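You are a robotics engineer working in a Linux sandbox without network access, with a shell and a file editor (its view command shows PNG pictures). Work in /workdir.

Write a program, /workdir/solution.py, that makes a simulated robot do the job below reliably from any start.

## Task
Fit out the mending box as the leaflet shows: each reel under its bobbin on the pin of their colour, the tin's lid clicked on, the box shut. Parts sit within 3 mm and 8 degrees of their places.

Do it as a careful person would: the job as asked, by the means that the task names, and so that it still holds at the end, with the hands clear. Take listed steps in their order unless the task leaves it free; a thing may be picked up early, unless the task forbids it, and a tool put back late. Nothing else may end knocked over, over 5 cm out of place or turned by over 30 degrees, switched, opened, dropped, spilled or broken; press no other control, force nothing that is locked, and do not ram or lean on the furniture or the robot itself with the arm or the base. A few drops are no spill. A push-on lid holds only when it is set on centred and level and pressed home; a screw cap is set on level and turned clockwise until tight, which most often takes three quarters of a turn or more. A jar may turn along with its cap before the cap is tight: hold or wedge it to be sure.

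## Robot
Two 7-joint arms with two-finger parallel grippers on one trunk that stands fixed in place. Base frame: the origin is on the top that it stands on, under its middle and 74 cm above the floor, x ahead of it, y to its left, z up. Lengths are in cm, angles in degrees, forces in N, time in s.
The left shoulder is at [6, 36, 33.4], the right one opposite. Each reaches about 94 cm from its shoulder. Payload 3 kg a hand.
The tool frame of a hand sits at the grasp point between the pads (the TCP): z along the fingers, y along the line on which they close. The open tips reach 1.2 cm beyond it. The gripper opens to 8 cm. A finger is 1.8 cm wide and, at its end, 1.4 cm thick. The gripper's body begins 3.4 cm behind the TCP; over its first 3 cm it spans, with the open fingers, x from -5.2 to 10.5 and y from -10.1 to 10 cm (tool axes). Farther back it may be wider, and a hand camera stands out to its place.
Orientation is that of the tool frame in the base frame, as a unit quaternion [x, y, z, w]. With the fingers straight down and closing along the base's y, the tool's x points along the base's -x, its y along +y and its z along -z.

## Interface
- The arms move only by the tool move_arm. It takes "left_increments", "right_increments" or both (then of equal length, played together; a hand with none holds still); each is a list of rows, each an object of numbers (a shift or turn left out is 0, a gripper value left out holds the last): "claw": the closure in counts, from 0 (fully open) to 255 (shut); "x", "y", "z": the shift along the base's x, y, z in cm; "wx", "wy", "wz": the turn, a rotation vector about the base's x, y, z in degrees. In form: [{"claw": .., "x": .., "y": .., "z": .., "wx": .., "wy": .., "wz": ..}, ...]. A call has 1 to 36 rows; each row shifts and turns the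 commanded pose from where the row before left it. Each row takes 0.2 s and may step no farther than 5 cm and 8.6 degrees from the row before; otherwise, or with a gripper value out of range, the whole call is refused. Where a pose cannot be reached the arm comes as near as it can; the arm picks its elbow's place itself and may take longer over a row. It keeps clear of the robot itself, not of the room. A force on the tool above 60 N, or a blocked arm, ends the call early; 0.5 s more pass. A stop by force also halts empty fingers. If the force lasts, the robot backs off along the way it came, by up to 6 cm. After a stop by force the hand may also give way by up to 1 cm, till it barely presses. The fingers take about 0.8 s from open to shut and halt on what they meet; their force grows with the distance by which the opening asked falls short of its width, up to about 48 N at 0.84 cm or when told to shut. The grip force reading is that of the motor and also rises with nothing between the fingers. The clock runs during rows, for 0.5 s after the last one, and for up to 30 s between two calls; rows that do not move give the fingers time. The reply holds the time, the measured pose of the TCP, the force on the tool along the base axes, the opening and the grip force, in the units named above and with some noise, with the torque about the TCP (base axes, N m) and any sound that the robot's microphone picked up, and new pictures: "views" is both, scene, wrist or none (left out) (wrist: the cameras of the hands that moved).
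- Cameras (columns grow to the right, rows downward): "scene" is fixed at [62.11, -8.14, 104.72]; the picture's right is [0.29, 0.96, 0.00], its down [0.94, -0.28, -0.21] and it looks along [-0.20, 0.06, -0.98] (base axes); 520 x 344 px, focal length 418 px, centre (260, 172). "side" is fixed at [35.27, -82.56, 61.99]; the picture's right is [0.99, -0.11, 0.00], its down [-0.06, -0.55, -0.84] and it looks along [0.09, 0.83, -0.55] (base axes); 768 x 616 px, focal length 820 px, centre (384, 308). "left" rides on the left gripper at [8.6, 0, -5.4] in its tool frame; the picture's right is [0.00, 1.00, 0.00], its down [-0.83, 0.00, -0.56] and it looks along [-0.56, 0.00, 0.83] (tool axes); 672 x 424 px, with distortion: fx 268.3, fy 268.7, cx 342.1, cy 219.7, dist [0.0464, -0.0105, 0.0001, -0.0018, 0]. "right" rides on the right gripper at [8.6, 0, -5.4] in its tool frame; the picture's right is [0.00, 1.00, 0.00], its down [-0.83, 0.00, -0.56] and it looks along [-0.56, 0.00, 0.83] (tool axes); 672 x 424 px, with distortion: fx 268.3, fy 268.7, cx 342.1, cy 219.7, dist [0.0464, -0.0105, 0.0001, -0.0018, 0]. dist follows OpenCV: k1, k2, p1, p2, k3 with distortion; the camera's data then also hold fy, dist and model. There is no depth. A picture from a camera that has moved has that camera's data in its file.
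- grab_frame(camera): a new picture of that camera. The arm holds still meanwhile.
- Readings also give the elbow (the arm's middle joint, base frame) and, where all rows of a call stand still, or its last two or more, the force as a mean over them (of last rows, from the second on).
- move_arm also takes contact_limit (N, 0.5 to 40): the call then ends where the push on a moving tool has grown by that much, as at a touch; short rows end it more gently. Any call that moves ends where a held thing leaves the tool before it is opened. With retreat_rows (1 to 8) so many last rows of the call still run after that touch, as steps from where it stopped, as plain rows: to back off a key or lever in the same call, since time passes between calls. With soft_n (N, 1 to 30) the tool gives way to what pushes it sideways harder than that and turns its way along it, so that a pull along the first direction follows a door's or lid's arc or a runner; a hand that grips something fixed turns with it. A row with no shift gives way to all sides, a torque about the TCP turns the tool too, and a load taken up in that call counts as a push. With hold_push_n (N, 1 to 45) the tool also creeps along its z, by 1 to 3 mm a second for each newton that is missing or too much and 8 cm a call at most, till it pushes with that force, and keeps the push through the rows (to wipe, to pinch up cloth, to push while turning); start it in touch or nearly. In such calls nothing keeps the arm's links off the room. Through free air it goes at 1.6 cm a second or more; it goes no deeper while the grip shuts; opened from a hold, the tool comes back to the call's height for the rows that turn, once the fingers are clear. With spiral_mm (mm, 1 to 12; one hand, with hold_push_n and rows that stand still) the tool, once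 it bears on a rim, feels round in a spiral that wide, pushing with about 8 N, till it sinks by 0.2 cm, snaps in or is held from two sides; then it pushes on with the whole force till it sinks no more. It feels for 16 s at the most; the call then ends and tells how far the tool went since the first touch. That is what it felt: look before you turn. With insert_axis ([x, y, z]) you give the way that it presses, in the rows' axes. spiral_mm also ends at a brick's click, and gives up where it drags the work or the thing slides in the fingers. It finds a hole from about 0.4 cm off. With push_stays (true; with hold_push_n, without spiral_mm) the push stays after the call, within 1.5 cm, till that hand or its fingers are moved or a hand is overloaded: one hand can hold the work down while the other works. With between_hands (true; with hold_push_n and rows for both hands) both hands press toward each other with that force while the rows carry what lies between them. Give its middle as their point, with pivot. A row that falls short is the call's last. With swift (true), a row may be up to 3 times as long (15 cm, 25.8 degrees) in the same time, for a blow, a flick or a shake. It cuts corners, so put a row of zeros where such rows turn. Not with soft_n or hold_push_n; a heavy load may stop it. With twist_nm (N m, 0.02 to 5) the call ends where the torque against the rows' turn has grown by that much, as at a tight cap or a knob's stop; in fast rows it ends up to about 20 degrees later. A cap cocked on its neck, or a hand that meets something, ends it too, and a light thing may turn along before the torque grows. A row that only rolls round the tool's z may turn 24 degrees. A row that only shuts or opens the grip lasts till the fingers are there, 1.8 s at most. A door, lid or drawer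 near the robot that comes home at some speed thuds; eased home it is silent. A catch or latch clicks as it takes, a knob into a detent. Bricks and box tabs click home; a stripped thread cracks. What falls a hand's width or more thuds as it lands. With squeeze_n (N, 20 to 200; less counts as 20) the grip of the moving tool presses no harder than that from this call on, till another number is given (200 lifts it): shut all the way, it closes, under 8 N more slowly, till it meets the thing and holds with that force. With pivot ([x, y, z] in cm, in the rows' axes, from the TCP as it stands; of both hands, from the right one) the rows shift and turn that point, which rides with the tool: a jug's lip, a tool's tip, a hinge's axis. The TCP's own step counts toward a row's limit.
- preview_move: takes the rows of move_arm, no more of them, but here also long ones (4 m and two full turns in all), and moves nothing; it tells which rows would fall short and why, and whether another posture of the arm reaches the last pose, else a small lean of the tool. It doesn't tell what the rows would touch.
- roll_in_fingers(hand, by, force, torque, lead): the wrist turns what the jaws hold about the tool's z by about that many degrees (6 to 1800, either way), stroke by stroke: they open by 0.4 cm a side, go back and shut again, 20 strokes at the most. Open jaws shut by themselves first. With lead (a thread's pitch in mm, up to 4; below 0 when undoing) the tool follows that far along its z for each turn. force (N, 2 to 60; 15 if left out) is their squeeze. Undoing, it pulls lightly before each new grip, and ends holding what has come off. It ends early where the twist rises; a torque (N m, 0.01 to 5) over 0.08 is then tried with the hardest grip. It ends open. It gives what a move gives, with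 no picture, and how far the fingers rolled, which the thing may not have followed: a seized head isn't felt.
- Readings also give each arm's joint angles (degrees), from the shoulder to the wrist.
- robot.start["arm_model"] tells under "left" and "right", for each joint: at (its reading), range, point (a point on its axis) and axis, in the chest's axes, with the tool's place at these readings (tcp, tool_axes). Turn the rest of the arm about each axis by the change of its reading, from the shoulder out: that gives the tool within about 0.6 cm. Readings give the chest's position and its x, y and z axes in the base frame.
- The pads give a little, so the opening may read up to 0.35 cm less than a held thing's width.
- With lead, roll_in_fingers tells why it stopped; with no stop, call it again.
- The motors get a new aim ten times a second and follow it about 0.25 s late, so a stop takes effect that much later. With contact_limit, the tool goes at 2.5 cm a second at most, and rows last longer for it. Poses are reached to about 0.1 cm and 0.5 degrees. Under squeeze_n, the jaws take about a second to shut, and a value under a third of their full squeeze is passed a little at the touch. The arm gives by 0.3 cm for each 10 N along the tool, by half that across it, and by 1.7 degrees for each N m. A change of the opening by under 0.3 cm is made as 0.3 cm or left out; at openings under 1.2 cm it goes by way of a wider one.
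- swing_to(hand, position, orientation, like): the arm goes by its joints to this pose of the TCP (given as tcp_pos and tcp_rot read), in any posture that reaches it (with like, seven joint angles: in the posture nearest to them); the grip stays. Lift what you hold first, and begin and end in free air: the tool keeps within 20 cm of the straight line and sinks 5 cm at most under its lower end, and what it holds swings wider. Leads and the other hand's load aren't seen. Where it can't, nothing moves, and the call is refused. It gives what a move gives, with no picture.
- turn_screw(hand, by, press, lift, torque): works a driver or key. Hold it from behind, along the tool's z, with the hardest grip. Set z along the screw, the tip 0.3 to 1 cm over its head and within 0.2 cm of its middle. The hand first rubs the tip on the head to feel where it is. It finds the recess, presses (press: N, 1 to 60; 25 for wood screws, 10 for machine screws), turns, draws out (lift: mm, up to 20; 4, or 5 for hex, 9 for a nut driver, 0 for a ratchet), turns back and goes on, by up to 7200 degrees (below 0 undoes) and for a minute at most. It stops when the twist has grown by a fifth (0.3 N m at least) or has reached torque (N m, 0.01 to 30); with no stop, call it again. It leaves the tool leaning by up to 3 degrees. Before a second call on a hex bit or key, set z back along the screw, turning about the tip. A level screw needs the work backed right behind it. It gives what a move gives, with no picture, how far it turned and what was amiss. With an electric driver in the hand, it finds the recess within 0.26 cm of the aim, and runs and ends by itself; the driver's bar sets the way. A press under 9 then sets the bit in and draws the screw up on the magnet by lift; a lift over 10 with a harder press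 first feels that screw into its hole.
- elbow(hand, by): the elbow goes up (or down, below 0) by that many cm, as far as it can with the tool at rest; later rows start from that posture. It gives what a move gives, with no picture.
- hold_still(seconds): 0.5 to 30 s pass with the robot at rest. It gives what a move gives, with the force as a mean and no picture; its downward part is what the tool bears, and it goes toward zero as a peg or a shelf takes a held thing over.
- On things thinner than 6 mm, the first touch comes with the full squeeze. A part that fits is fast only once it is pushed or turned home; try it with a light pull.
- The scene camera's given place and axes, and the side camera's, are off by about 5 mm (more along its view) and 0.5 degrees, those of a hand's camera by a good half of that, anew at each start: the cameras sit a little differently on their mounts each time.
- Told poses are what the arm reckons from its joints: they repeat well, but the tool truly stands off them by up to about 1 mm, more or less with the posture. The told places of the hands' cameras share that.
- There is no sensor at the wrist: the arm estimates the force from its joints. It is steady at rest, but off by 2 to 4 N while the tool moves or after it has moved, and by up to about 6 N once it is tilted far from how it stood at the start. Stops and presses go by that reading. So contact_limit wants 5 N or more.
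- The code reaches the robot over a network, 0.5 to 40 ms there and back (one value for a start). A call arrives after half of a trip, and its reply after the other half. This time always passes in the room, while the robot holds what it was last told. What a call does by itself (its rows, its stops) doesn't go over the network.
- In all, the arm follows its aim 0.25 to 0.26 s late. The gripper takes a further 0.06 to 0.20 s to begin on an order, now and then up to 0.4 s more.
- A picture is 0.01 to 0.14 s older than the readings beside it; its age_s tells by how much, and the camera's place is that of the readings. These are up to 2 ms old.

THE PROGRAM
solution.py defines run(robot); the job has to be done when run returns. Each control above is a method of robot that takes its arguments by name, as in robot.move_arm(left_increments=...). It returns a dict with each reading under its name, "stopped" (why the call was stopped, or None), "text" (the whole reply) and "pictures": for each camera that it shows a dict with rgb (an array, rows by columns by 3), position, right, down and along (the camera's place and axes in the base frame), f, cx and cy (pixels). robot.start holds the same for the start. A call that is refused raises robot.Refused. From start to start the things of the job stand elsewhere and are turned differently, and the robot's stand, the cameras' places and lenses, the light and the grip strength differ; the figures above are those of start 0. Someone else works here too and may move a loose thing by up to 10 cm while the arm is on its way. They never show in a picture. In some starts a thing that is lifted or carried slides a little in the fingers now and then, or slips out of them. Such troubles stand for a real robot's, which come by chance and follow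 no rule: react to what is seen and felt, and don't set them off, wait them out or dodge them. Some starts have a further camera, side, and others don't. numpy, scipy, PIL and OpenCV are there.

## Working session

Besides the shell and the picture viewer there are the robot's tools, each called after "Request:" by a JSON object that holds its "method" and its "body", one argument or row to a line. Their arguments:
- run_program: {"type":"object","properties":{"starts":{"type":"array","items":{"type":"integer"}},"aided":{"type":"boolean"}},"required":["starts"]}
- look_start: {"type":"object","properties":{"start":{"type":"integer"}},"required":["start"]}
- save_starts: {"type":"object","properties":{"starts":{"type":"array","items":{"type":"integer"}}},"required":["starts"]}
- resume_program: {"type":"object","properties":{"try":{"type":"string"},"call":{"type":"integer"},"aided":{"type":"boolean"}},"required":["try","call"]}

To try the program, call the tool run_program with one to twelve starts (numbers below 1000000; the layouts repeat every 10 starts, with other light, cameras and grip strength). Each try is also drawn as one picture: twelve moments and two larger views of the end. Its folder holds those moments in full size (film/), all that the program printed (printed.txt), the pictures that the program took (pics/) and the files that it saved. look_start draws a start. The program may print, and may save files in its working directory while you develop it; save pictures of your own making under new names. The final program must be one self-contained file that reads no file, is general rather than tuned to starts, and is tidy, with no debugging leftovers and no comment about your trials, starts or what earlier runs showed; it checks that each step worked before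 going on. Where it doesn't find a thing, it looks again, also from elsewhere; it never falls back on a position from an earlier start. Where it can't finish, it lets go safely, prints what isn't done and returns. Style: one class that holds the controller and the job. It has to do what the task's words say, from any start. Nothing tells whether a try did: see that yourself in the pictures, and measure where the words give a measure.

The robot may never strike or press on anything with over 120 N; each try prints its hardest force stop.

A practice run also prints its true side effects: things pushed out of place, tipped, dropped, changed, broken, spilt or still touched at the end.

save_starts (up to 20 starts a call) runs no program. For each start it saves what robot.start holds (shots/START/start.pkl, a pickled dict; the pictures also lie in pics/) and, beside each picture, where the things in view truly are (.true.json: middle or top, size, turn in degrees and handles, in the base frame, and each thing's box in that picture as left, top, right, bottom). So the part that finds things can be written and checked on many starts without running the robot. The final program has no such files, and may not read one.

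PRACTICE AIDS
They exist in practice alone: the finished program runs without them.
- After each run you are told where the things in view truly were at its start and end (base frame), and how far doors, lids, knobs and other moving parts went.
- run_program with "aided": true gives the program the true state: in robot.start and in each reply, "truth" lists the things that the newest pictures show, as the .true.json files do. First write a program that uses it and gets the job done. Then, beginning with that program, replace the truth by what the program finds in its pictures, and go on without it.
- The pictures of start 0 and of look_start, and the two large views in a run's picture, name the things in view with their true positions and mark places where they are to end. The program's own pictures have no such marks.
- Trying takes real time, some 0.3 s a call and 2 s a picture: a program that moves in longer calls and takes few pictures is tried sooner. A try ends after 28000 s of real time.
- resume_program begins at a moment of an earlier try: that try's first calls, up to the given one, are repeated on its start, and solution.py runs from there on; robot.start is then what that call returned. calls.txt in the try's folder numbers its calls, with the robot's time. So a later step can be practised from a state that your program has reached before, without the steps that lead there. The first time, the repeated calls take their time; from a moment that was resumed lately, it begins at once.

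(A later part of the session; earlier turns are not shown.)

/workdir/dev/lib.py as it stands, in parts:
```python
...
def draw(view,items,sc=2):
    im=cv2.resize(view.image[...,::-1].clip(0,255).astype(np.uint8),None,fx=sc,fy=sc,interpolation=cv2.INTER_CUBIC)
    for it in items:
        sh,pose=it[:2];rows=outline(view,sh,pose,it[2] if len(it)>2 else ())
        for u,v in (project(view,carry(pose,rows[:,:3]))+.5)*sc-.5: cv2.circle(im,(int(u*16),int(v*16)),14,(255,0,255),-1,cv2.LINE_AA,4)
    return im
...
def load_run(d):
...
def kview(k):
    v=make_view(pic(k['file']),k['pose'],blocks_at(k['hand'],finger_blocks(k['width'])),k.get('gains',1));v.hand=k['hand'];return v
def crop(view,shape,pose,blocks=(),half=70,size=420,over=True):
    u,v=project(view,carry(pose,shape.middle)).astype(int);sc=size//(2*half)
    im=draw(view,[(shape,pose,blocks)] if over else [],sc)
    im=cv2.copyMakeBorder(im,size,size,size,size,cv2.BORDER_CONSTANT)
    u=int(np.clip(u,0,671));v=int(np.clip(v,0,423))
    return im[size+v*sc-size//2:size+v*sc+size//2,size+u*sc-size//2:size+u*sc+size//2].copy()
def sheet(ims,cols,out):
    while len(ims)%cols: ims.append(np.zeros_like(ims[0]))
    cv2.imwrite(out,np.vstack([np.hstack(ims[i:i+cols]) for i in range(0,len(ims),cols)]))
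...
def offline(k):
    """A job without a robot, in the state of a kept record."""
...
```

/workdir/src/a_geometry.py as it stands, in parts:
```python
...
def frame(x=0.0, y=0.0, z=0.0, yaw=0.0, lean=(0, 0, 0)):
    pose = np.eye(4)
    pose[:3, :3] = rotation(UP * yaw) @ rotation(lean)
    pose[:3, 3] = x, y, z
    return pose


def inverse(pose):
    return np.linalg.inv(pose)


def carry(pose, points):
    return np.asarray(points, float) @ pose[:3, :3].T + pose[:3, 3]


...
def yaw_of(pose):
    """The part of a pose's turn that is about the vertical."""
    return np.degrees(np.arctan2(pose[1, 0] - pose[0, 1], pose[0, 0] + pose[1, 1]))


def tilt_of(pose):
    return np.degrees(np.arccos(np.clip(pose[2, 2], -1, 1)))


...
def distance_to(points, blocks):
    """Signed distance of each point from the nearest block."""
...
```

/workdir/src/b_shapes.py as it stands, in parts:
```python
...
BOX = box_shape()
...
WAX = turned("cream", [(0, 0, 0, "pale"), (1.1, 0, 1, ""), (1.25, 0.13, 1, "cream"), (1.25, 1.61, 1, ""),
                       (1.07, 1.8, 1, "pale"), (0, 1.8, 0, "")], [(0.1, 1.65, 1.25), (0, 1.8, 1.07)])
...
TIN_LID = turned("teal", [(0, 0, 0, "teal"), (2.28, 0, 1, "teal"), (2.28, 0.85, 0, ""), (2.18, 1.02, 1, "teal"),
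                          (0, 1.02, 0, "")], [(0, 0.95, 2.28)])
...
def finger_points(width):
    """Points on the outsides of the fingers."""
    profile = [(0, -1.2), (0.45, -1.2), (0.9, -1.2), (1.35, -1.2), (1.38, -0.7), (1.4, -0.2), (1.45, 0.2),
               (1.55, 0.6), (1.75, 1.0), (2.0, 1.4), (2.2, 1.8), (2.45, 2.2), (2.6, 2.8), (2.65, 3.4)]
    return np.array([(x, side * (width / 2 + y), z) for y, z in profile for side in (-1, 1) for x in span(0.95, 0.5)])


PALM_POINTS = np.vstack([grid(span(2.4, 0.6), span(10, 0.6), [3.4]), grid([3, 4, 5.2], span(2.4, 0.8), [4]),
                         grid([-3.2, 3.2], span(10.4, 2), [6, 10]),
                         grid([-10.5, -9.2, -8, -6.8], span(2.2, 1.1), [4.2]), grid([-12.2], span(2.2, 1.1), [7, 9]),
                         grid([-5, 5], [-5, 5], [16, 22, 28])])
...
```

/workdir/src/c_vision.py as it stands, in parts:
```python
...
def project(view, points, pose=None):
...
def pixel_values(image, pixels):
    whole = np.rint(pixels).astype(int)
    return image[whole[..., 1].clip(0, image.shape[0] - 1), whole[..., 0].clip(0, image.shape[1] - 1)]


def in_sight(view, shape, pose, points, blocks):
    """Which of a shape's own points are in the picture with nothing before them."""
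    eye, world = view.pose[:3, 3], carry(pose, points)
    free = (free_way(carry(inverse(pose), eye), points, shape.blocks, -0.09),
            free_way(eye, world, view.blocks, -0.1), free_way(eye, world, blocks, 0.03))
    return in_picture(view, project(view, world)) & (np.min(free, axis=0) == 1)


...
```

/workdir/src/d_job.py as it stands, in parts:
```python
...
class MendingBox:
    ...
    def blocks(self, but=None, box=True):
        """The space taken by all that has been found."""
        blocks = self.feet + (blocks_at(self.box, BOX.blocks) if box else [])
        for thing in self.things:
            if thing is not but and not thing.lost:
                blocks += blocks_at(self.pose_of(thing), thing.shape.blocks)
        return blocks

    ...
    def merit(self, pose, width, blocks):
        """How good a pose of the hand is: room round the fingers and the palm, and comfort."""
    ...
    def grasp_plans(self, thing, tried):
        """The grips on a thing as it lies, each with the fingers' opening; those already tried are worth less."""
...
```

```bash
cd /workdir && awk "/== tin's lid/{f=1} f" runs/020_start707/log.txt | cut -c1-170 | grep -E "==|seek|grasp worth|gripped|inserted|pushed|TROUBLE|result|set down|SLID|drag" | head -70
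```

```text
[v249] == tin's lid 1487.20
[v249]   grasp worth 4.80 drawback 0.00 open 5.97 tilt 0.00 in hand 0.00 [0.   0.   1.35]
[v251]   gripped 4.38 22.50 [-0.07  0.   -1.34]
[v252] TROUBLE DROPPED
[v252] == tin's lid 1501.70
[v260]   seek tin's lid 0.31 e0.43 c0.73 [ 0.43 -6.23  2.74] yaw 7.1 axis [-8.3 81.7] tilt 89.71
[v260]   grasp worth -13.87 drawback 4.65 open 5.97 tilt 35.68 in hand 55.00 [ 0.13 -0.73  0.99]
[v262]   gripped 0.00 4.70 [ 1.25 -0.   -3.31]
[v262] TROUBLE the grip missed it
[v262] == tin's lid 1575.60
[v270]   seek tin's lid 0.38 e0.48 c0.79 [-0.67 -5.29  2.71] yaw 13.1 axis [  6.9 -83.1] tilt 89.98
[v270]   grasp worth -14.63 drawback 3.60 open 5.97 tilt 50.27 in hand 40.00 [0.   0.39 0.93]
[v271] TROUBLE the fingers met something on their way down
[v271] == tin's lid 1640.00
[v283]   seek tin's lid 0.41 e0.49 c0.84 [-0.66 -5.31  2.72] yaw 15.2 axis [  7.1 -82.9] tilt 89.65
[v283]   drag [0.73 0.32 0.  ] [0.   0.   3.48] 4.80
[v283]   dragged [ 0.78  0.23 -0.05] [-1.1, -1.7, 7.7]
[v288]   seek tin's lid 0.40 e0.46 c0.88 [-0.1  -5.24  2.84] yaw -175.4 axis [  7.5 -82.4] tilt 88.82
[v288]   grasp worth -14.69 drawback 3.40 open 5.97 tilt 59.67 in hand 30.00 [-0.08 -0.44  1.25]
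[v289] TROUBLE the fingers met something on their way down
[v289] == tin's lid 1778.00
[v297]   seek tin's lid 0.42 e0.48 c0.87 [-0.08 -5.23  2.81] yaw -172.4 axis [  7.2 -82.6] tilt 88.67
[v297]   drag [-0.8  -0.02  0.  ] [0.   0.   3.49] 4.80
[v297]   dragged [-0.76 -0.06 -0.17] [0.7, 0.9, 7.6]
[v302]   seek tin's lid 0.42 e0.49 c0.85 [-0.66 -5.31  2.81] yaw -171.2 axis [  7.  -82.9] tilt 89.03
[v302]   drag [-0.8  -0.02  0.  ] [0.   0.   3.48] 4.80
[v302]   dragged [-0.88 -0.11 -0.13] [-0.4, 0.8, 6.5]
[v307]   seek tin's lid 0.43 e0.51 c0.84 [-1.07 -5.34  2.72] yaw 7.4 axis [  5.2 -84.8] tilt 89.85
[v307]   drag [0.73 0.32 0.  ] [0.   0.   3.48] 4.80
[v307]   dragged [ 0.8   0.27 -0.02] [-0.5, -0.5, 7.3]
[v312]   seek tin's lid 0.45 e0.52 c0.87 [-0.6  -5.44  2.82] yaw 174.9 axis [  3.4 -86.6] tilt 89.96
[v312]   grasp worth -15.23 drawback 4.05 open 5.97 tilt 35.85 in hand 55.00 [-0.   -0.25  0.65]
[v313] TROUBLE the fingers met something on their way down
[v313] == tin's lid 2021.30
[v321]   seek tin's lid 0.46 e0.50 c0.92 [-0.54 -6.46  2.84] yaw 178.4 axis [-3.6 86.4] tilt 89.87
[v321]   drag [0.73 0.32 0.  ] [0.   0.   3.48] 4.80
[v321]   dragged [ 0.77  0.19 -0.17] [-1.9, -0.3, 6.6]
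[v326]   seek tin's lid 0.42 e0.50 c0.83 [-0.12 -6.32  2.76] yaw 8.1 axis [-1.6 88.4] tilt 89.86
[v326]   drag [-0.8  -0.02  0.  ] [0.   0.   3.48] 4.80
[v326]   dragged [-0.77 -0.1  -0.1 ] [-0.3, 1.9, 8.9]
[v331]   seek tin's lid 0.42 e0.52 c0.82 [-0.54 -6.37  2.72] yaw 3.8 axis [-2.1 87.8] tilt 89.69
[v331]   drag [-0.8  -0.02  0.  ] [0.   0.   3.48] 4.80
[v331]   dragged [-0.75 -0.06 -0.03] [0.0, 1.6, 5.5]
[v336]   seek tin's lid 0.43 e0.53 c0.81 [-0.89 -6.48  2.75] yaw 4.1 axis [-1.  87.4] tilt 87.65
[v336]   grasp worth -15.57 drawback 4.30 open 5.97 tilt 27.80 in hand 60.00 [-0.   -0.26  0.62]
[v337] TROUBLE the fingers met something on their way down
```

```bash
cd /workdir && cat > dev/t22.py <<'EOF'
exec(open('/workdir/dev/lib.py').read())
K=load_run('runs/020_start701');ims=[]
for i in (163,164,165,174,175,176,170,171,172):
    k=K[i];p=K[i+1]['poses']["tin's lid"] if i not in (165,170,171,172) else K[165 if i==165 else 175]['poses']["tin's lid"]
    ims.append(crop(kview(k),TIN_LID,p,(),70,420,False))
sheet(ims,3,'/workdir/dev/a.png')
K=load_run('runs/020_start707');ims=[]
for i in (267,268,269,270):
    ims.append(crop(kview(K[i]),TIN_LID,K[271]['poses']["tin's lid"],(),105,420,False))
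sheet(ims,4,'/workdir/dev/b.png')
EOF
python3 dev/t22.py
```

```text
(no output)
```

View /workdir/dev/a.png

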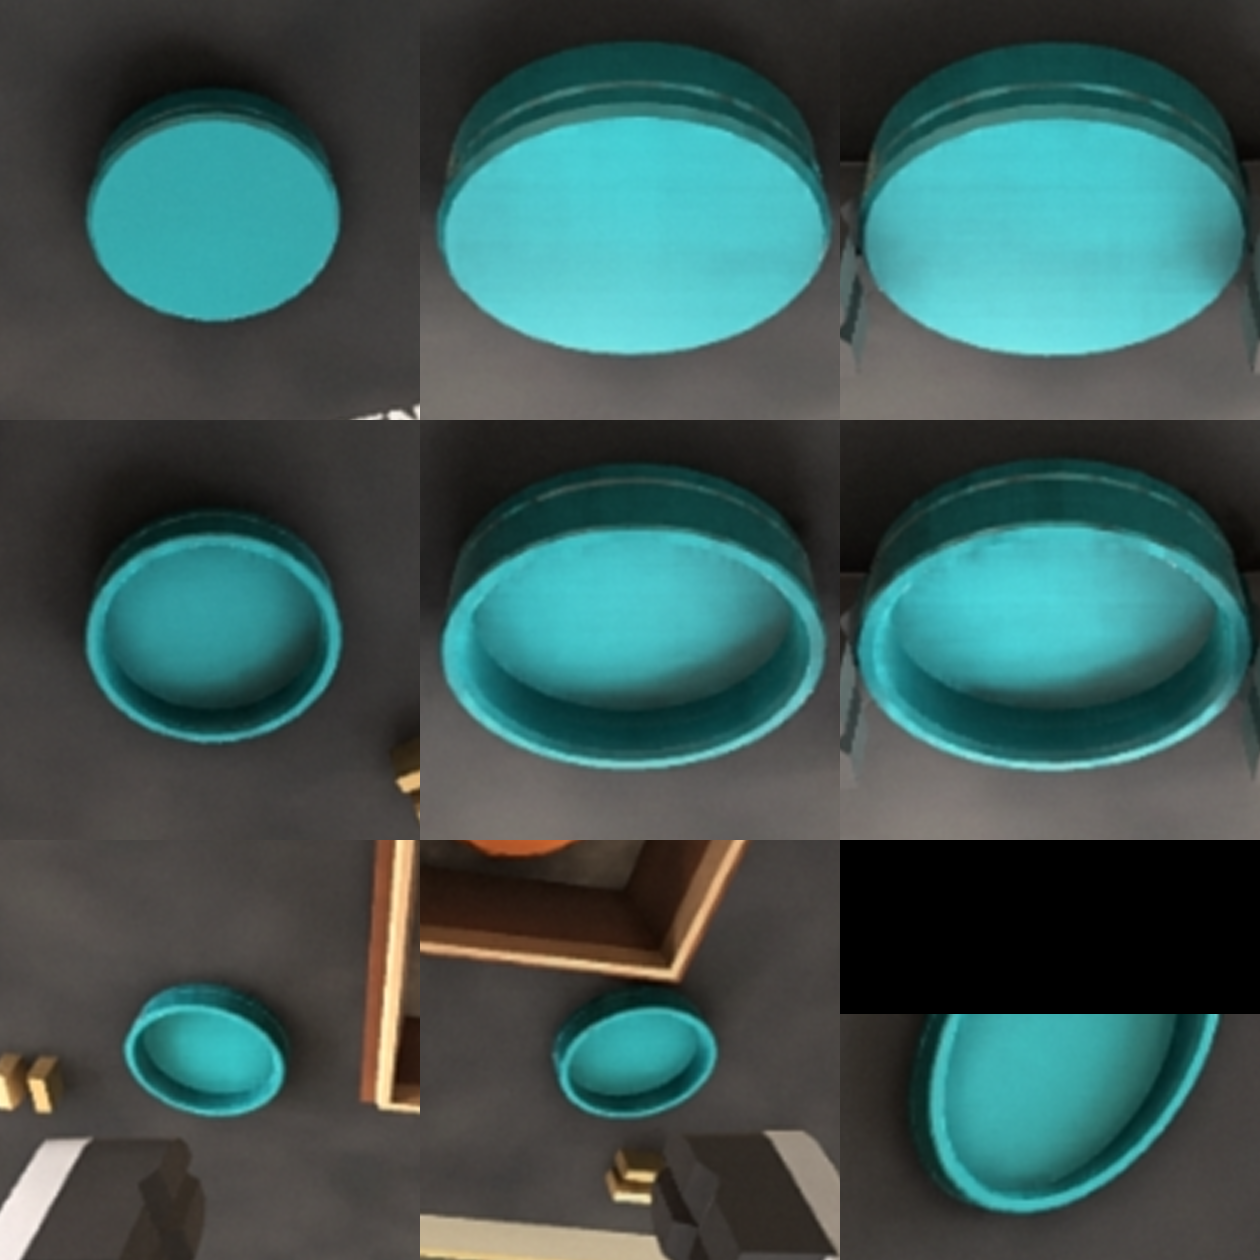

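View /workdir/dev/b.png

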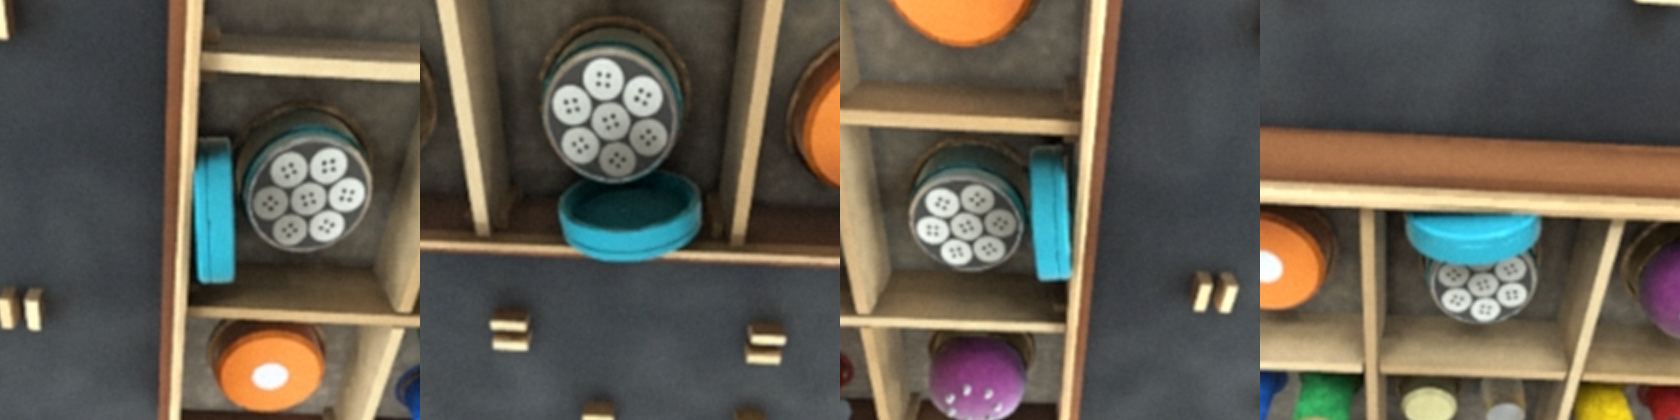

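```bash
cd /workdir && ls dev; awk "/== wax/{f=1} f" runs/020_start708/log.txt | cut -c1-170 | grep -E "==|seek|grasp worth|gripped|inserted|pushed|TROUBLE|result|set down|SLID|drag|locate|spot" | head -40; echo;  awk "/== tape/{f=1} f" runs/020_start709/log.txt | cut -c1-170 | grep -E "==|seek|grasp worth|gripped|inserted|pushed|TROUBLE|result|set down|SLID|drag" | head -36
```

```text
a.png
b.png
box0.pkl
boxfit.py
build.py
cols.pkl
cols.py
crop.py
debug_tail.py
e1.py
e2.py
e3.py
e4.py
e5.py
e6.py
ed.py
geo.py
lg.sh
lib.py
meas.py
mont.py
parts.py
prof.py
refine.py
surveys.pkl
t1.py
t10.py
t11.py
t12.py
t13.py
t14.py
t15.py
t16.py
t17.py
t18.py
t19.out
t19.py
t2.py
t20.py
t21.py
t22.py
t3.py
t4.py
t5.py
t6.py
t7.py
t8.py
t9.py
truths.py
v1.py
x_boards.py
x_dividers.py
x_dropdata.py
x_drops.py
x_lid.py
x_preview.py
x_round.py
[v107] == wax cake 444.50
[v107]   grasp worth 4.78 drawback 0.00 open 3.90 tilt 0.00 in hand 0.00 [0.  0.  1.9]
[v108]   locate e0.74 c1.00 [ 0.01 -0.06  0.02] yaw -0.0 axis [0. 0.] still 0.72
[v109]   gripped 2.38 21.90 [-0.05  0.   -1.94]
[v110] TROUBLE DROPPED
[v110] == wax cake 458.80
[v118]   seek wax cake 0.45 e0.56 c0.82 [23.91 -8.63  1.37] yaw 98.5 axis [-79.2 -10.8] tilt 89.90
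[v118]   grasp worth -2.21 drawback 5.40 open 3.90 tilt 23.30 in hand 70.00 [-0.15 -0.83  1.18]
[v119]   locate e0.64 c0.20 [-0.02 -0.01  0.  ] yaw 0.0 axis [-0.7 -0. ] still 0.13
[v119]   spot wax cake e0.38 c0.99 [22.63 -8.89  0.02] yaw -0.0 axis [0. 0.] []
[v119] TROUBLE it is no longer where it was
[v119] == wax cake 517.40
[v127]   seek wax cake 0.35 e0.35 c1.00 [18.46 10.77  0.08] yaw -170.9 axis [-1.8 39.4] tilt 39.45
[v127]   grasp worth -5.39 drawback 4.90 open 3.90 tilt 21.07 in hand 60.00 [0.   0.78 1.33]
[v128]   locate e0.26 c1.00 [-0.19 -0.6   0.51] yaw 0.5 axis [ 0.4 -0. ] still 0.07
[v128]   spot wax cake []  []
[v128] TROUBLE it is no longer where it was
[v128] == wax cake 576.00
[v140]   seek wax cake 0.38 e0.39 c0.97 [22.91 -9.25  0.62] yaw 176.5 axis [ 5.9 30.9] tilt 31.55
[v140]   drag [ 1.29 -1.26  0.  ] [0.   0.   2.52] 4.77
[v140]   dragged [ 1.24 -1.33  0.14] [0.1, -2.8, 8.5]
[v145]   seek wax cake 0.37 e0.37 c1.00 [21.39 10.74  0.15] yaw 2.5 axis [-2.6 38.5] tilt 38.58
[v145]   grasp worth -1.39 drawback 5.65 open 3.90 tilt 37.01 in hand 75.00 [ 0.15 -0.86  1.11]
[v146]   locate e0.30 c0.81 [-0.19  0.8   0.64] yaw -7.2 axis [ 5.8 -0.2] still 0.04
[v146]   spot wax cake []  []
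[v146] TROUBLE it is no longer where it was
[v146] == wax cake 706.00
[v154]   seek wax cake 0.32 e0.33 c0.96 [ 23.35 -10.17   0.32] yaw 78.1 axis [-5.7 29. ] tilt 29.61
[v154]   grasp worth -0.89 drawback 3.10 open 3.90 tilt 6.66 in hand 30.00 [-0.3  -0.05  1.39]
[v155]   locate e0.34 c1.00 [-0.08  0.15 -0.01] yaw -7.9 axis [ 1.5 -4.2] still 0.29
[v155] TROUBLE the fingers met something on their way down
[v155] == wax cake 771.00
[v163]   seek wax cake 0.35 e0.40 c0.97 [20.23 10.62  0.37] yaw 155.4 axis [ 0.8 32. ] tilt 31.99
[v163]   grasp worth -0.56 drawback 5.10 open 3.90 tilt 40.00 in hand 70.00 [-0.36  0.43  1.08]
[v164]   locate e0.20 c1.00 [ 0.36 -0.39  0.31] yaw -2.6 axis [-1.5 -0.6] still 0.01
[v164]   spot wax cake []  []
[v164] TROUBLE it is no longer where it was

[v185] == tape measure 924.50
[v185]   grasp worth 4.80 drawback 0.00 open 5.80 tilt 0.00 in hand 0.00 [0.  0.  1.9]
[v187]   gripped 4.28 27.10 [-0.08  0.   -1.89]
[v188] TROUBLE DROPPED
[v188] == tape measure 941.40
[v196]   seek tape measure 0.62 e0.62 c1.00 [ 6.01 -2.58  2.82] yaw 130.8 axis [ 0.2 -0.1] DOWN tilt 179.79
[v196]   drag [ 1.63 -1.76  0.  ] [0.   0.   2.12] 4.74
[v196]   dragged [ 1.64 -1.77 -0.56] [0.3, 2.3, 2.3]
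[v201]   seek tape measure 0.61 e0.62 c0.99 [ 7.71 -4.02  2.34] yaw 142.4 axis [ 0.1 -0. ] DOWN tilt 179.92
[v201]   drag [-2.18  1.    0.  ] [0.   0.   2.12] 4.68
[v201]   dragged [-1.92  0.72 -0.05] [12.0, 5.5, 8.6]
[v206]   seek tape measure 0.60 e0.60 c1.00 [ 6.61 -3.75  2.3 ] yaw 103.1 axis [-0.2  0.3] DOWN tilt 179.64
[v206]   drag [-2.25 -0.83  0.  ] [0.   0.   2.13] 4.68
[v206]   dragged [-2.12 -0.76 -0.03] [1.7, 7.7, 9.6]
[v211]   seek tape measure 0.62 e0.62 c1.00 [ 5.21 -4.45  2.3 ] yaw 67.3 axis [-0.2  0.4] DOWN tilt 179.54
[v211]   grasp worth -19.36 drawback 9.90 open 5.80 tilt 20.26 in hand 160.00 [-0.05  0.3   0.08]
[v212] TROUBLE the fingers met something on their way down
[v212] == tape measure 1184.20
[v220]   seek tape measure 0.61 e0.61 c1.00 [ 5.2  -4.43  2.29] yaw -150.3 axis [-0.4  0. ] DOWN tilt 179.61
[v220]   drag [-2.11  2.4   0.  ] [0.   0.   2.13] 4.74
[v220]   dragged [-1.87  2.02 -0.02] [10.4, 0.5, 7.4]
[v225]   seek tape measure 0.63 e0.64 c0.99 [ 4.33 -3.55  2.33] yaw 42.6 axis [-0.   0.4] DOWN tilt 179.59
[v225]   drag [-2.13  2.39  0.  ] [0.   0.   2.13] 4.74
[v225]   dragged [-1.87  2.05 -0.06] [10.2, 0.9, 6.8]
[v230]   seek tape measure 0.61 e0.62 c0.99 [ 3.52 -2.77  2.33] yaw -24.9 axis [0.2 0.4] DOWN tilt 179.52
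[v230]   drag [-2.16  2.36  0.  ] [0.   0.   2.13] 4.74
[v230]   dragged [-1.82  2.   -0.05] [8.8, 1.2, 8.5]
[v235]   seek tape measure 0.60 e0.60 c1.00 [ 2.67 -1.94  2.31] yaw 27.7 axis [0.  0.8] DOWN tilt 179.23
[v235]   grasp worth -19.55 drawback 10.40 open 5.80 tilt 9.44 in hand 170.00 [-0.15 -0.05  0.04]
[v236] TROUBLE the fingers met something on their way down
[v236] == tape measure 1435.90
[v248]   seek tape measure 0.61 e0.61 c1.00 [ 2.67 -1.94  2.31] yaw 12.8 axis [0.1 0.6] DOWN tilt 179.35
[v248]   drag [-2.18  2.34  0.  ] [0.   0.   2.14] 4.73
[v248]   dragged [-1.84  2.11 -0.05] [6.8, 1.1, 10.5]
[v253]   seek tape measure 0.61 e0.61 c1.00 [ 1.98 -1.18  2.31] yaw 51.7 axis [-0.1  0.3] DOWN tilt 179.68
[v253]   drag [-2.21  2.31  0.  ] [0.   0.   2.13] 4.73
```

```bash
cd /workdir && cat dev/t14.py dev/t8.py dev/debug_tail.py; cat > dev/t23.py <<'EOF'
exec(open('/workdir/dev/lib.py').read())
K=load_run('runs/020_start709');ims=[]
for i in (195,196,200,201,211,236):
    ims.append(draw(kview(K[i]),[(BOX,K[i]['box'])],1))
sheet(ims,2,'/workdir/dev/a.png')
j=offline(K[202]);t=j.T['tape measure'];t.lost=False
print((inverse(j.box)@t.pose)[:3,3],(inverse(j.mat)@j.box)[:3,3])
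for p in sorted(j.grasp_plans(t,[]),key=lambda p:-p.worth-p.drawback)[:5]: print(p.worth,p.drawback,p.opening,tilt_of(p.hand),(inverse(j.box)@p.hand)[:3,3],yaw_of(inverse(j.box)@p.hand))
EOF
python3 dev/t23.py
```

```text
exec(open('/workdir/dev/lib.py').read())
for d,i,name in (('015_start1',92,'red bobbin'),('015_start1',104,'red bobbin'),('015_start1',156,'yellow bobbin'),('015_start1',164,'yellow bobbin'),('015_start1',248,'yellow bobbin'),('015_start2',98,'yellow bobbin'),('015_start2',116,'green bobbin'),('015_start4',93,'yellow bobbin'),('015_start5',128,'green bobbin'),('015_start6',37,'red reel'),('015_start6',155,'pincushion'),('012_start27',16,'long divider'),('012_start27',20,'long divider'),('011_start6',27,'long divider'),('012_start28',22,'first short divider'),('012_start28',45,'first short divider'),('012_start28',52,'first short divider')):
    K=load_run('runs/'+d);j=offline(K[i+1]);t=j.T[name];t.lost=False;t.pose=t.pose@frame(yaw=yaw_of(j.box)*(tilt_of(t.pose)<.01 and not t.board));t0=time.time()
    P=j.grasp_plans(t,[]);b=max(P,key=lambda p:p.worth)
    print(d,i,(inverse(j.box)@t.pose)[:3,3],round(tilt_of(t.pose)),len(P),'worth %.1f db %.1f tilt %.0f open %.1f'%(b.worth,b.drawback,tilt_of(b.hand),b.opening),b.pose[:3,3],round(tilt_of(b.pose)),b.free,round(time.time()-t0,1))
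    if not any(p.free for p in P):
        s=j.way_out(t,P);t.pose=frame(*s)@t.pose;b=max(j.grasp_plans(t,[]),key=lambda p:p.worth)
        print('   shift',s@j.mat[:3,:3],'worth %.1f db %.1f tilt %.0f'%(b.worth,b.drawback,tilt_of(b.hand)),b.pose[:3,3],b.free,round(time.time()-t0,1))
exec(open('/workdir/dev/lib.py').read())
# t8.py pattern... : repeat every logged seek offline
import re,multiprocessing as mp
cv2.setNumThreads(1)
def cases(patterns):
    out=[]
    for p in patterns:
        p,_,only=p.partition(':')
        for d in sorted(glob.glob(p)):
            for l in open(d+'/log.txt'):
                m=re.match(r'\[v(\d+)\]\s+seek (.+?) (\d\.\d\d) e',l)
                if m and (not only or m[1] in only.split(',')): out.append((d,int(m[1]),m[2],m[3]))
    return out
def case(c):
    d,i,n,was=c;K=load_run(d);ks=K[i-3:i+1];j=offline(ks[-1]);t=j.T[n];t.lost=True;views=[kview(k) for k in ks];t0=time.time()
    place=t.pose if t.pose is not None and np.hypot(*(t.pose-ks[-1]['hand'])[:2,3])<3 else frame(*ks[-1]['hand'][:2,3],j.mat[2,3])
    j.seek(views,t,place)
    name=TRUE.get(n,n.replace('first ','').replace('second ',''));m=carry(t.pose,t.shape.middle);errs=[]
    for k in ks:
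        T=k.get('truth') or [];T=T['things'] if isinstance(T,dict) else T
        errs+=[(round(float(np.linalg.norm(m-x['centre'])),2),x.get('tilt')) for x in T if x['name']==name]
    blocks=j.blocks(but=t);vs=sorted(views,key=lambda v:-len(outline(v,t.shape,t.pose,blocks)))[:2]
    im=np.hstack([crop(v,t.shape,t.pose,blocks,140 if t.shape.symmetry else 70,280) for v in vs])
    return f'{d[5:]} v{i} {time.time()-t0:.0f}s was {was}{LOGGED[-1][6:]} err {min(errs,key=lambda e:e[0]) if errs else None}',cv2.putText(im,f'{d[14:]}:{i}',(3,18),0,.6,(0,255,255),2)
if __name__=='__main__':
    R=mp.Pool(2).map(case,cases(sys.argv[1:]),1)
    for o,_ in R: print(o)
    sheet([im for _,im in R][:12],3,'dev/a.png')


import pickle, time
_LOG = open("log.txt", "w")
_KEPT = []
_T0 = time.time()
np.set_printoptions(precision=2, suppress=True, linewidth=200)
_PLAIN = set()


def log(*parts):
    out, parts = [], list(parts)
    while parts:
        p = parts.pop(0)
        if isinstance(p, list) and p and isinstance(p[0], Record):
            ref = parts.pop(0) if parts and getattr(parts[0], "shape", None) == (4, 4) else np.eye(4)
            for s in p:
                d = inverse(ref) @ s.pose
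                out.append(f"e{s.edges:.2f} c{s.colours:.2f} {d[:3, 3]} yaw {yaw_of(d):.1f} axis {np.degrees(np.arcsin(d[:2, 2].clip(-1, 1))).round(1)}{' DOWN' * bool(d[2, 2] < -.5)}")
        else:
            out.append(f"{p:.2f}" if isinstance(p, float) else str(p))
    print(f"[v{len(_KEPT) - 1}]", *out, file=_LOG, flush=True)


def note(job, options):
    extra = {k: v for k, v in job.reply.items() if k not in job.robot.start and "allow a turn" not in k and "mean force" not in k and k not in ("truth", "stops so far")}
    if extra:
        log("  NOTE", job.reply["clock"], {k: str(v)[:40] for k, v in extra.items()}, job.reply["left_ft_force"])
    elif not options and np.linalg.norm(job.aim[:3, 3] - job.hand[:3, 3]) > 0.5:
        log("  SHORT", job.reply["clock"], job.aim[:3, 3] - job.hand[:3, 3], job.reply["left_joint angles"])


def keep(job, view):
    _KEPT.append(dict(hand=view.hand, pose=view.pose, width=job.width, box=job.box, mat=job.mat,
                      mount=job.mount, told_mount=job.told_mount, joints=job.reply["left_joint angles"],
                      clock=job.reply["clock"], held=job.held and job.held.name, wall=time.time() - _T0,
                      in_hand=None if job.in_hand is None else job.in_hand.copy(),
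                      poses={t.name: t.pose for t in job.things}, lost=[t.name for t in job.things if t.lost], aim=job.aim, feet=job.feet, truth=job.reply.get("truth"), done=[t.name for t in job.things if t.done]))
    pickle.dump(_KEPT, open("kept.pkl", "wb"))
[ 8.19 -3.89  1.83] [-0.33  0.17  0.5 ]
-19.571855879848588 10.65 5.800000000000001 4.982225156816861 [ 8.24 -3.83  1.81] -133.47127517073957
-20.05539928108624 10.65 5.800000000000001 5.073441970500507 [ 8.13 -3.84  1.81] -43.46886972905265
-20.117285554850998 10.65 5.800000000000001 5.073441970500507 [ 8.13 -3.84  1.81] 136.5311302709474
-20.372215754137233 10.9 5.800000000000001 0.07565907079654473 [ 8.19 -3.89  1.81] -133.46807008654756
-20.093879453001225 10.6 5.800000000000001 0.07565907079654473 [ 8.19 -3.89  1.51] -133.46807008654756
```

View /workdir/dev/a.png

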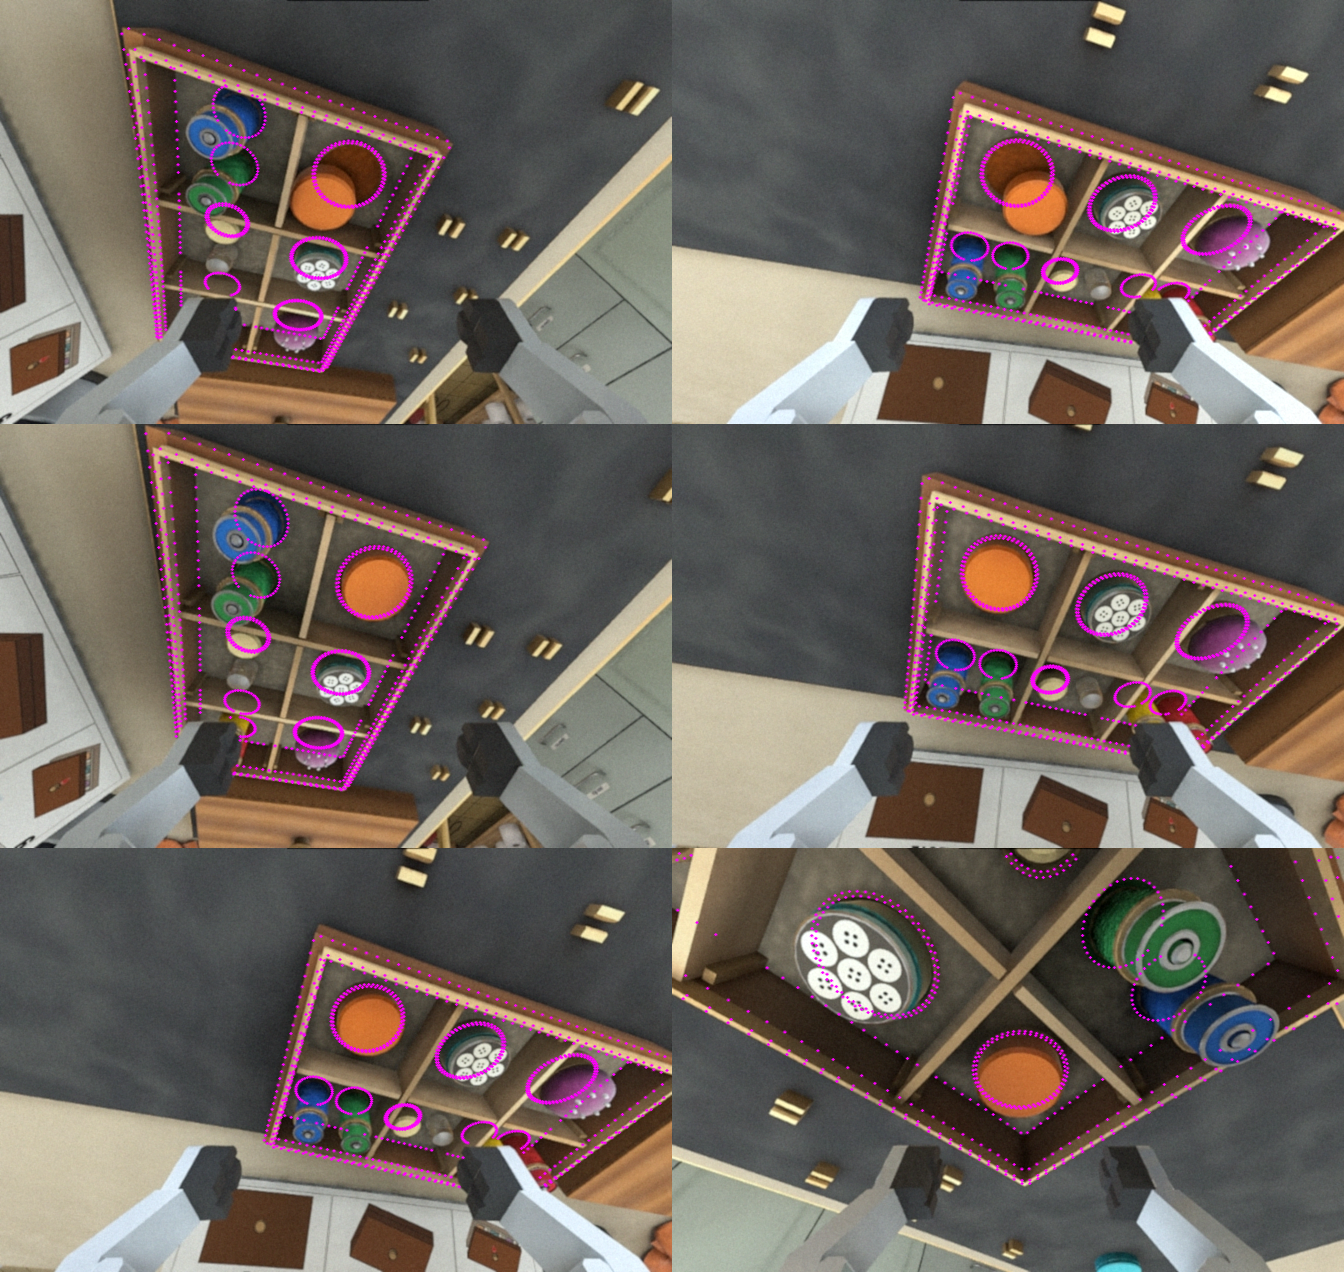

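```bash
cd /workdir && cat > dev/t23.py <<'EOF'
exec(open('/workdir/dev/lib.py').read())
K=load_run('runs/020_start709');ims=[]
j=offline(K[202]);t=j.T['tape measure'];t.lost=False
bl=j.blocks(but=t)
for z in (1.81,1.92,2.1,2.3):
  for yaw in (-140,-135,-45,45,135):
    h=j.box@frame(8.19,-3.89,z,yaw)
    o=[]
    for w in (4.4,5.0,5.8):
        f=distance_to(carry(h,finger_points(w)),bl);o.append((round(f.min(),2),finger_points(w)[f.argmin()].round(1).tolist(),round(j.merit(h,w,bl),1)))
    print(z,yaw,round(distance_to(carry(h,PALM_POINTS),bl).min(),2),*o)
print(K[202]['lost'],K[202]['done'])
EOF
python3 dev/t23.py | sed 's/np.float64//g'; grep -h -A8 "== tape" runs/019_*/log.txt | grep "place yaw" | head -5
```

```text
1.81 -140 0.4 ((-0.12), [1.0, 4.2, 1.4], (-8.5)) ((-0.18), [-1.0, -4.2, 1.0], (-9.2)) ((-0.33), [1.0, 4.4, 0.2], (-11.4))
1.81 -135 0.81 ((-0.03), [1.0, 4.2, 1.4], (-7.2)) ((-0.1), [1.0, 4.5, 1.4], (-8.1)) ((-0.21), [1.0, 4.4, 0.6], (-9.7))
1.81 -45 0.91 ((-0.03), [1.0, -4.2, 1.4], (-7.3)) ((-0.1), [1.0, -4.5, 1.4], (-8.2)) ((-0.21), [1.0, -4.4, 0.6], (-9.8))
1.81 45 0.81 ((-0.03), [-1.0, -4.2, 1.4], (-12.1)) ((-0.1), [-1.0, -4.5, 1.4], (-13.0)) ((-0.21), [-1.0, -4.4, 0.6], (-14.5))
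1.81 135 0.91 ((-0.03), [-1.0, 4.2, 1.4], (-7.4)) ((-0.1), [-1.0, 4.5, 1.4], (-8.3)) ((-0.21), [-1.0, 4.4, 0.6], (-9.8))
1.92 -140 0.51 ((-0.08), [1.0, 4.2, 1.4], (-7.9)) ((-0.1), [1.0, 4.0, 0.6], (-8.2)) ((-0.33), [1.0, 4.4, 0.2], (-11.4))
1.92 -135 0.86 ((-0.03), [1.0, 4.2, 1.4], (-7.2)) ((-0.08), [1.0, 4.5, 1.4], (-7.9)) ((-0.18), [1.0, 4.4, 0.6], (-9.3))
1.92 -45 0.97 ((-0.03), [1.0, -4.2, 1.4], (-7.3)) ((-0.08), [1.0, -4.5, 1.4], (-8.0)) ((-0.18), [1.0, -4.4, 0.6], (-9.4))
1.92 45 0.86 ((-0.03), [-1.0, -4.2, 1.4], (-12.1)) ((-0.08), [-1.0, -4.5, 1.4], (-12.7)) ((-0.18), [-1.0, -4.4, 0.6], (-14.1))
1.92 135 0.97 ((-0.03), [-1.0, 4.2, 1.4], (-7.4)) ((-0.08), [-1.0, 4.5, 1.4], (-8.0)) ((-0.18), [-1.0, 4.4, 0.6], (-9.4))
2.1 -140 0.68 ((-0.03), [1.0, 4.0, 1.0], (-7.1)) ((-0.1), [1.0, 4.0, 0.6], (-8.2)) ((-0.33), [1.0, 4.4, 0.2], (-11.4))
2.1 -135 0.98 ((0.1), [1.0, 4.2, 1.4], (2.0)) ((-0.07), [1.0, 4.2, 1.0], (-7.7)) ((-0.15), [-1.0, 4.6, 1.0], (-8.8))
2.1 -45 1.07 ((0.1), [1.0, -4.2, 1.4], (1.9)) ((-0.07), [1.0, -4.2, 1.0], (-7.8)) ((-0.15), [1.0, 4.6, 1.0], (-8.9))
2.1 45 0.98 ((0.1), [-1.0, -4.2, 1.4], (-2.9)) ((-0.07), [-1.0, -4.2, 1.0], (-12.6)) ((-0.15), [1.0, -4.6, 1.0], (-13.7))
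2.1 135 1.07 ((0.1), [-1.0, 4.2, 1.4], (1.8)) ((-0.07), [-1.0, 4.2, 1.0], (-7.9)) ((-0.15), [-1.0, -4.6, 1.0], (-9.0))
2.3 -140 0.88 ((-0.03), [1.0, 4.0, 1.0], (-7.1)) ((-0.1), [1.0, 4.0, 0.6], (-8.2)) ((-0.29), [1.0, 4.3, -0.2], (-10.9))
2.3 -135 1.13 ((0.15), [1.0, 4.0, 1.0], (2.1)) ((-0.07), [1.0, 4.2, 1.0], (-7.7)) ((-0.14), [1.0, 4.4, 0.2], (-8.7))
2.3 -45 1.21 ((0.15), [1.0, -4.0, 1.0], (2.0)) ((-0.07), [1.0, -4.2, 1.0], (-7.8)) ((-0.14), [1.0, -4.4, 0.2], (-8.8))
2.3 45 1.13 ((0.15), [-1.0, -4.0, 1.0], (-2.7)) ((-0.07), [-1.0, -4.2, 1.0], (-12.6)) ((-0.14), [-1.0, -4.4, 0.2], (-13.5))
2.3 135 1.21 ((0.15), [-1.0, 4.0, 1.0], (2.0)) ((-0.07), [-1.0, 4.2, 1.0], (-7.9)) ((-0.14), [-1.0, 4.4, 0.2], (-8.8))
['tape measure'] ['long divider', 'first short divider', 'second short divider', 'red reel', 'yellow reel', 'green reel', 'blue reel', 'red bobbin', 'yellow bobbin', 'green bobbin', 'blue bobbin', 'thimble', 'wax cake', 'pincushion', 'button tin']
[v124]   place yaw -132.05 -6.77
[v124]   place yaw 132.39 -6.96
[v113]   place yaw -47.07 -6.58
[v113]   place yaw -135.04 -7.20
[v157]   place yaw 131.40 -6.80
```

```bash
cd /workdir && cat > dev/t24.py <<'EOF'
exec(open('/workdir/dev/lib.py').read())
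K=load_run('runs/020_start708');ims=[]
p=K[119]['poses']['wax cake']
for i in (115,116,118,119):
    v=kview(K[i]);ims.append(crop(v,WAX,p,(),70,280,i==119))
    pts=WAX.patches[in_sight(v,WAX,p,WAX.patches[:,:3],[])]
    px=pixel_values(v.image,project(v,carry(p,pts[:,:3])))
    if i==119: print(px[::2].astype(int).tolist(),K[i]['gains'])
for i in (128,146,155,164):
    ims.append(crop(kview(K[i]),WAX,K[i]['poses']['wax cake'],(),140,280))
sheet(ims,4,'/workdir/dev/a.png')
EOF
python3 dev/t24.py
```

```text
[[99, 101, 71], [94, 97, 69], [103, 106, 75], [108, 112, 78], [115, 117, 82], [108, 110, 78], [95, 98, 69], [86, 90, 63], [98, 101, 71], [116, 119, 83], [123, 124, 86], [110, 112, 79], [72, 67, 45], [255, 255, 252], [254, 254, 216], [188, 176, 124], [255, 255, 241], [254, 255, 255], [251, 244, 174], [68, 61, 39], [255, 255, 253], [255, 255, 215], [189, 177, 127]] [0.86 0.83 0.89]
```

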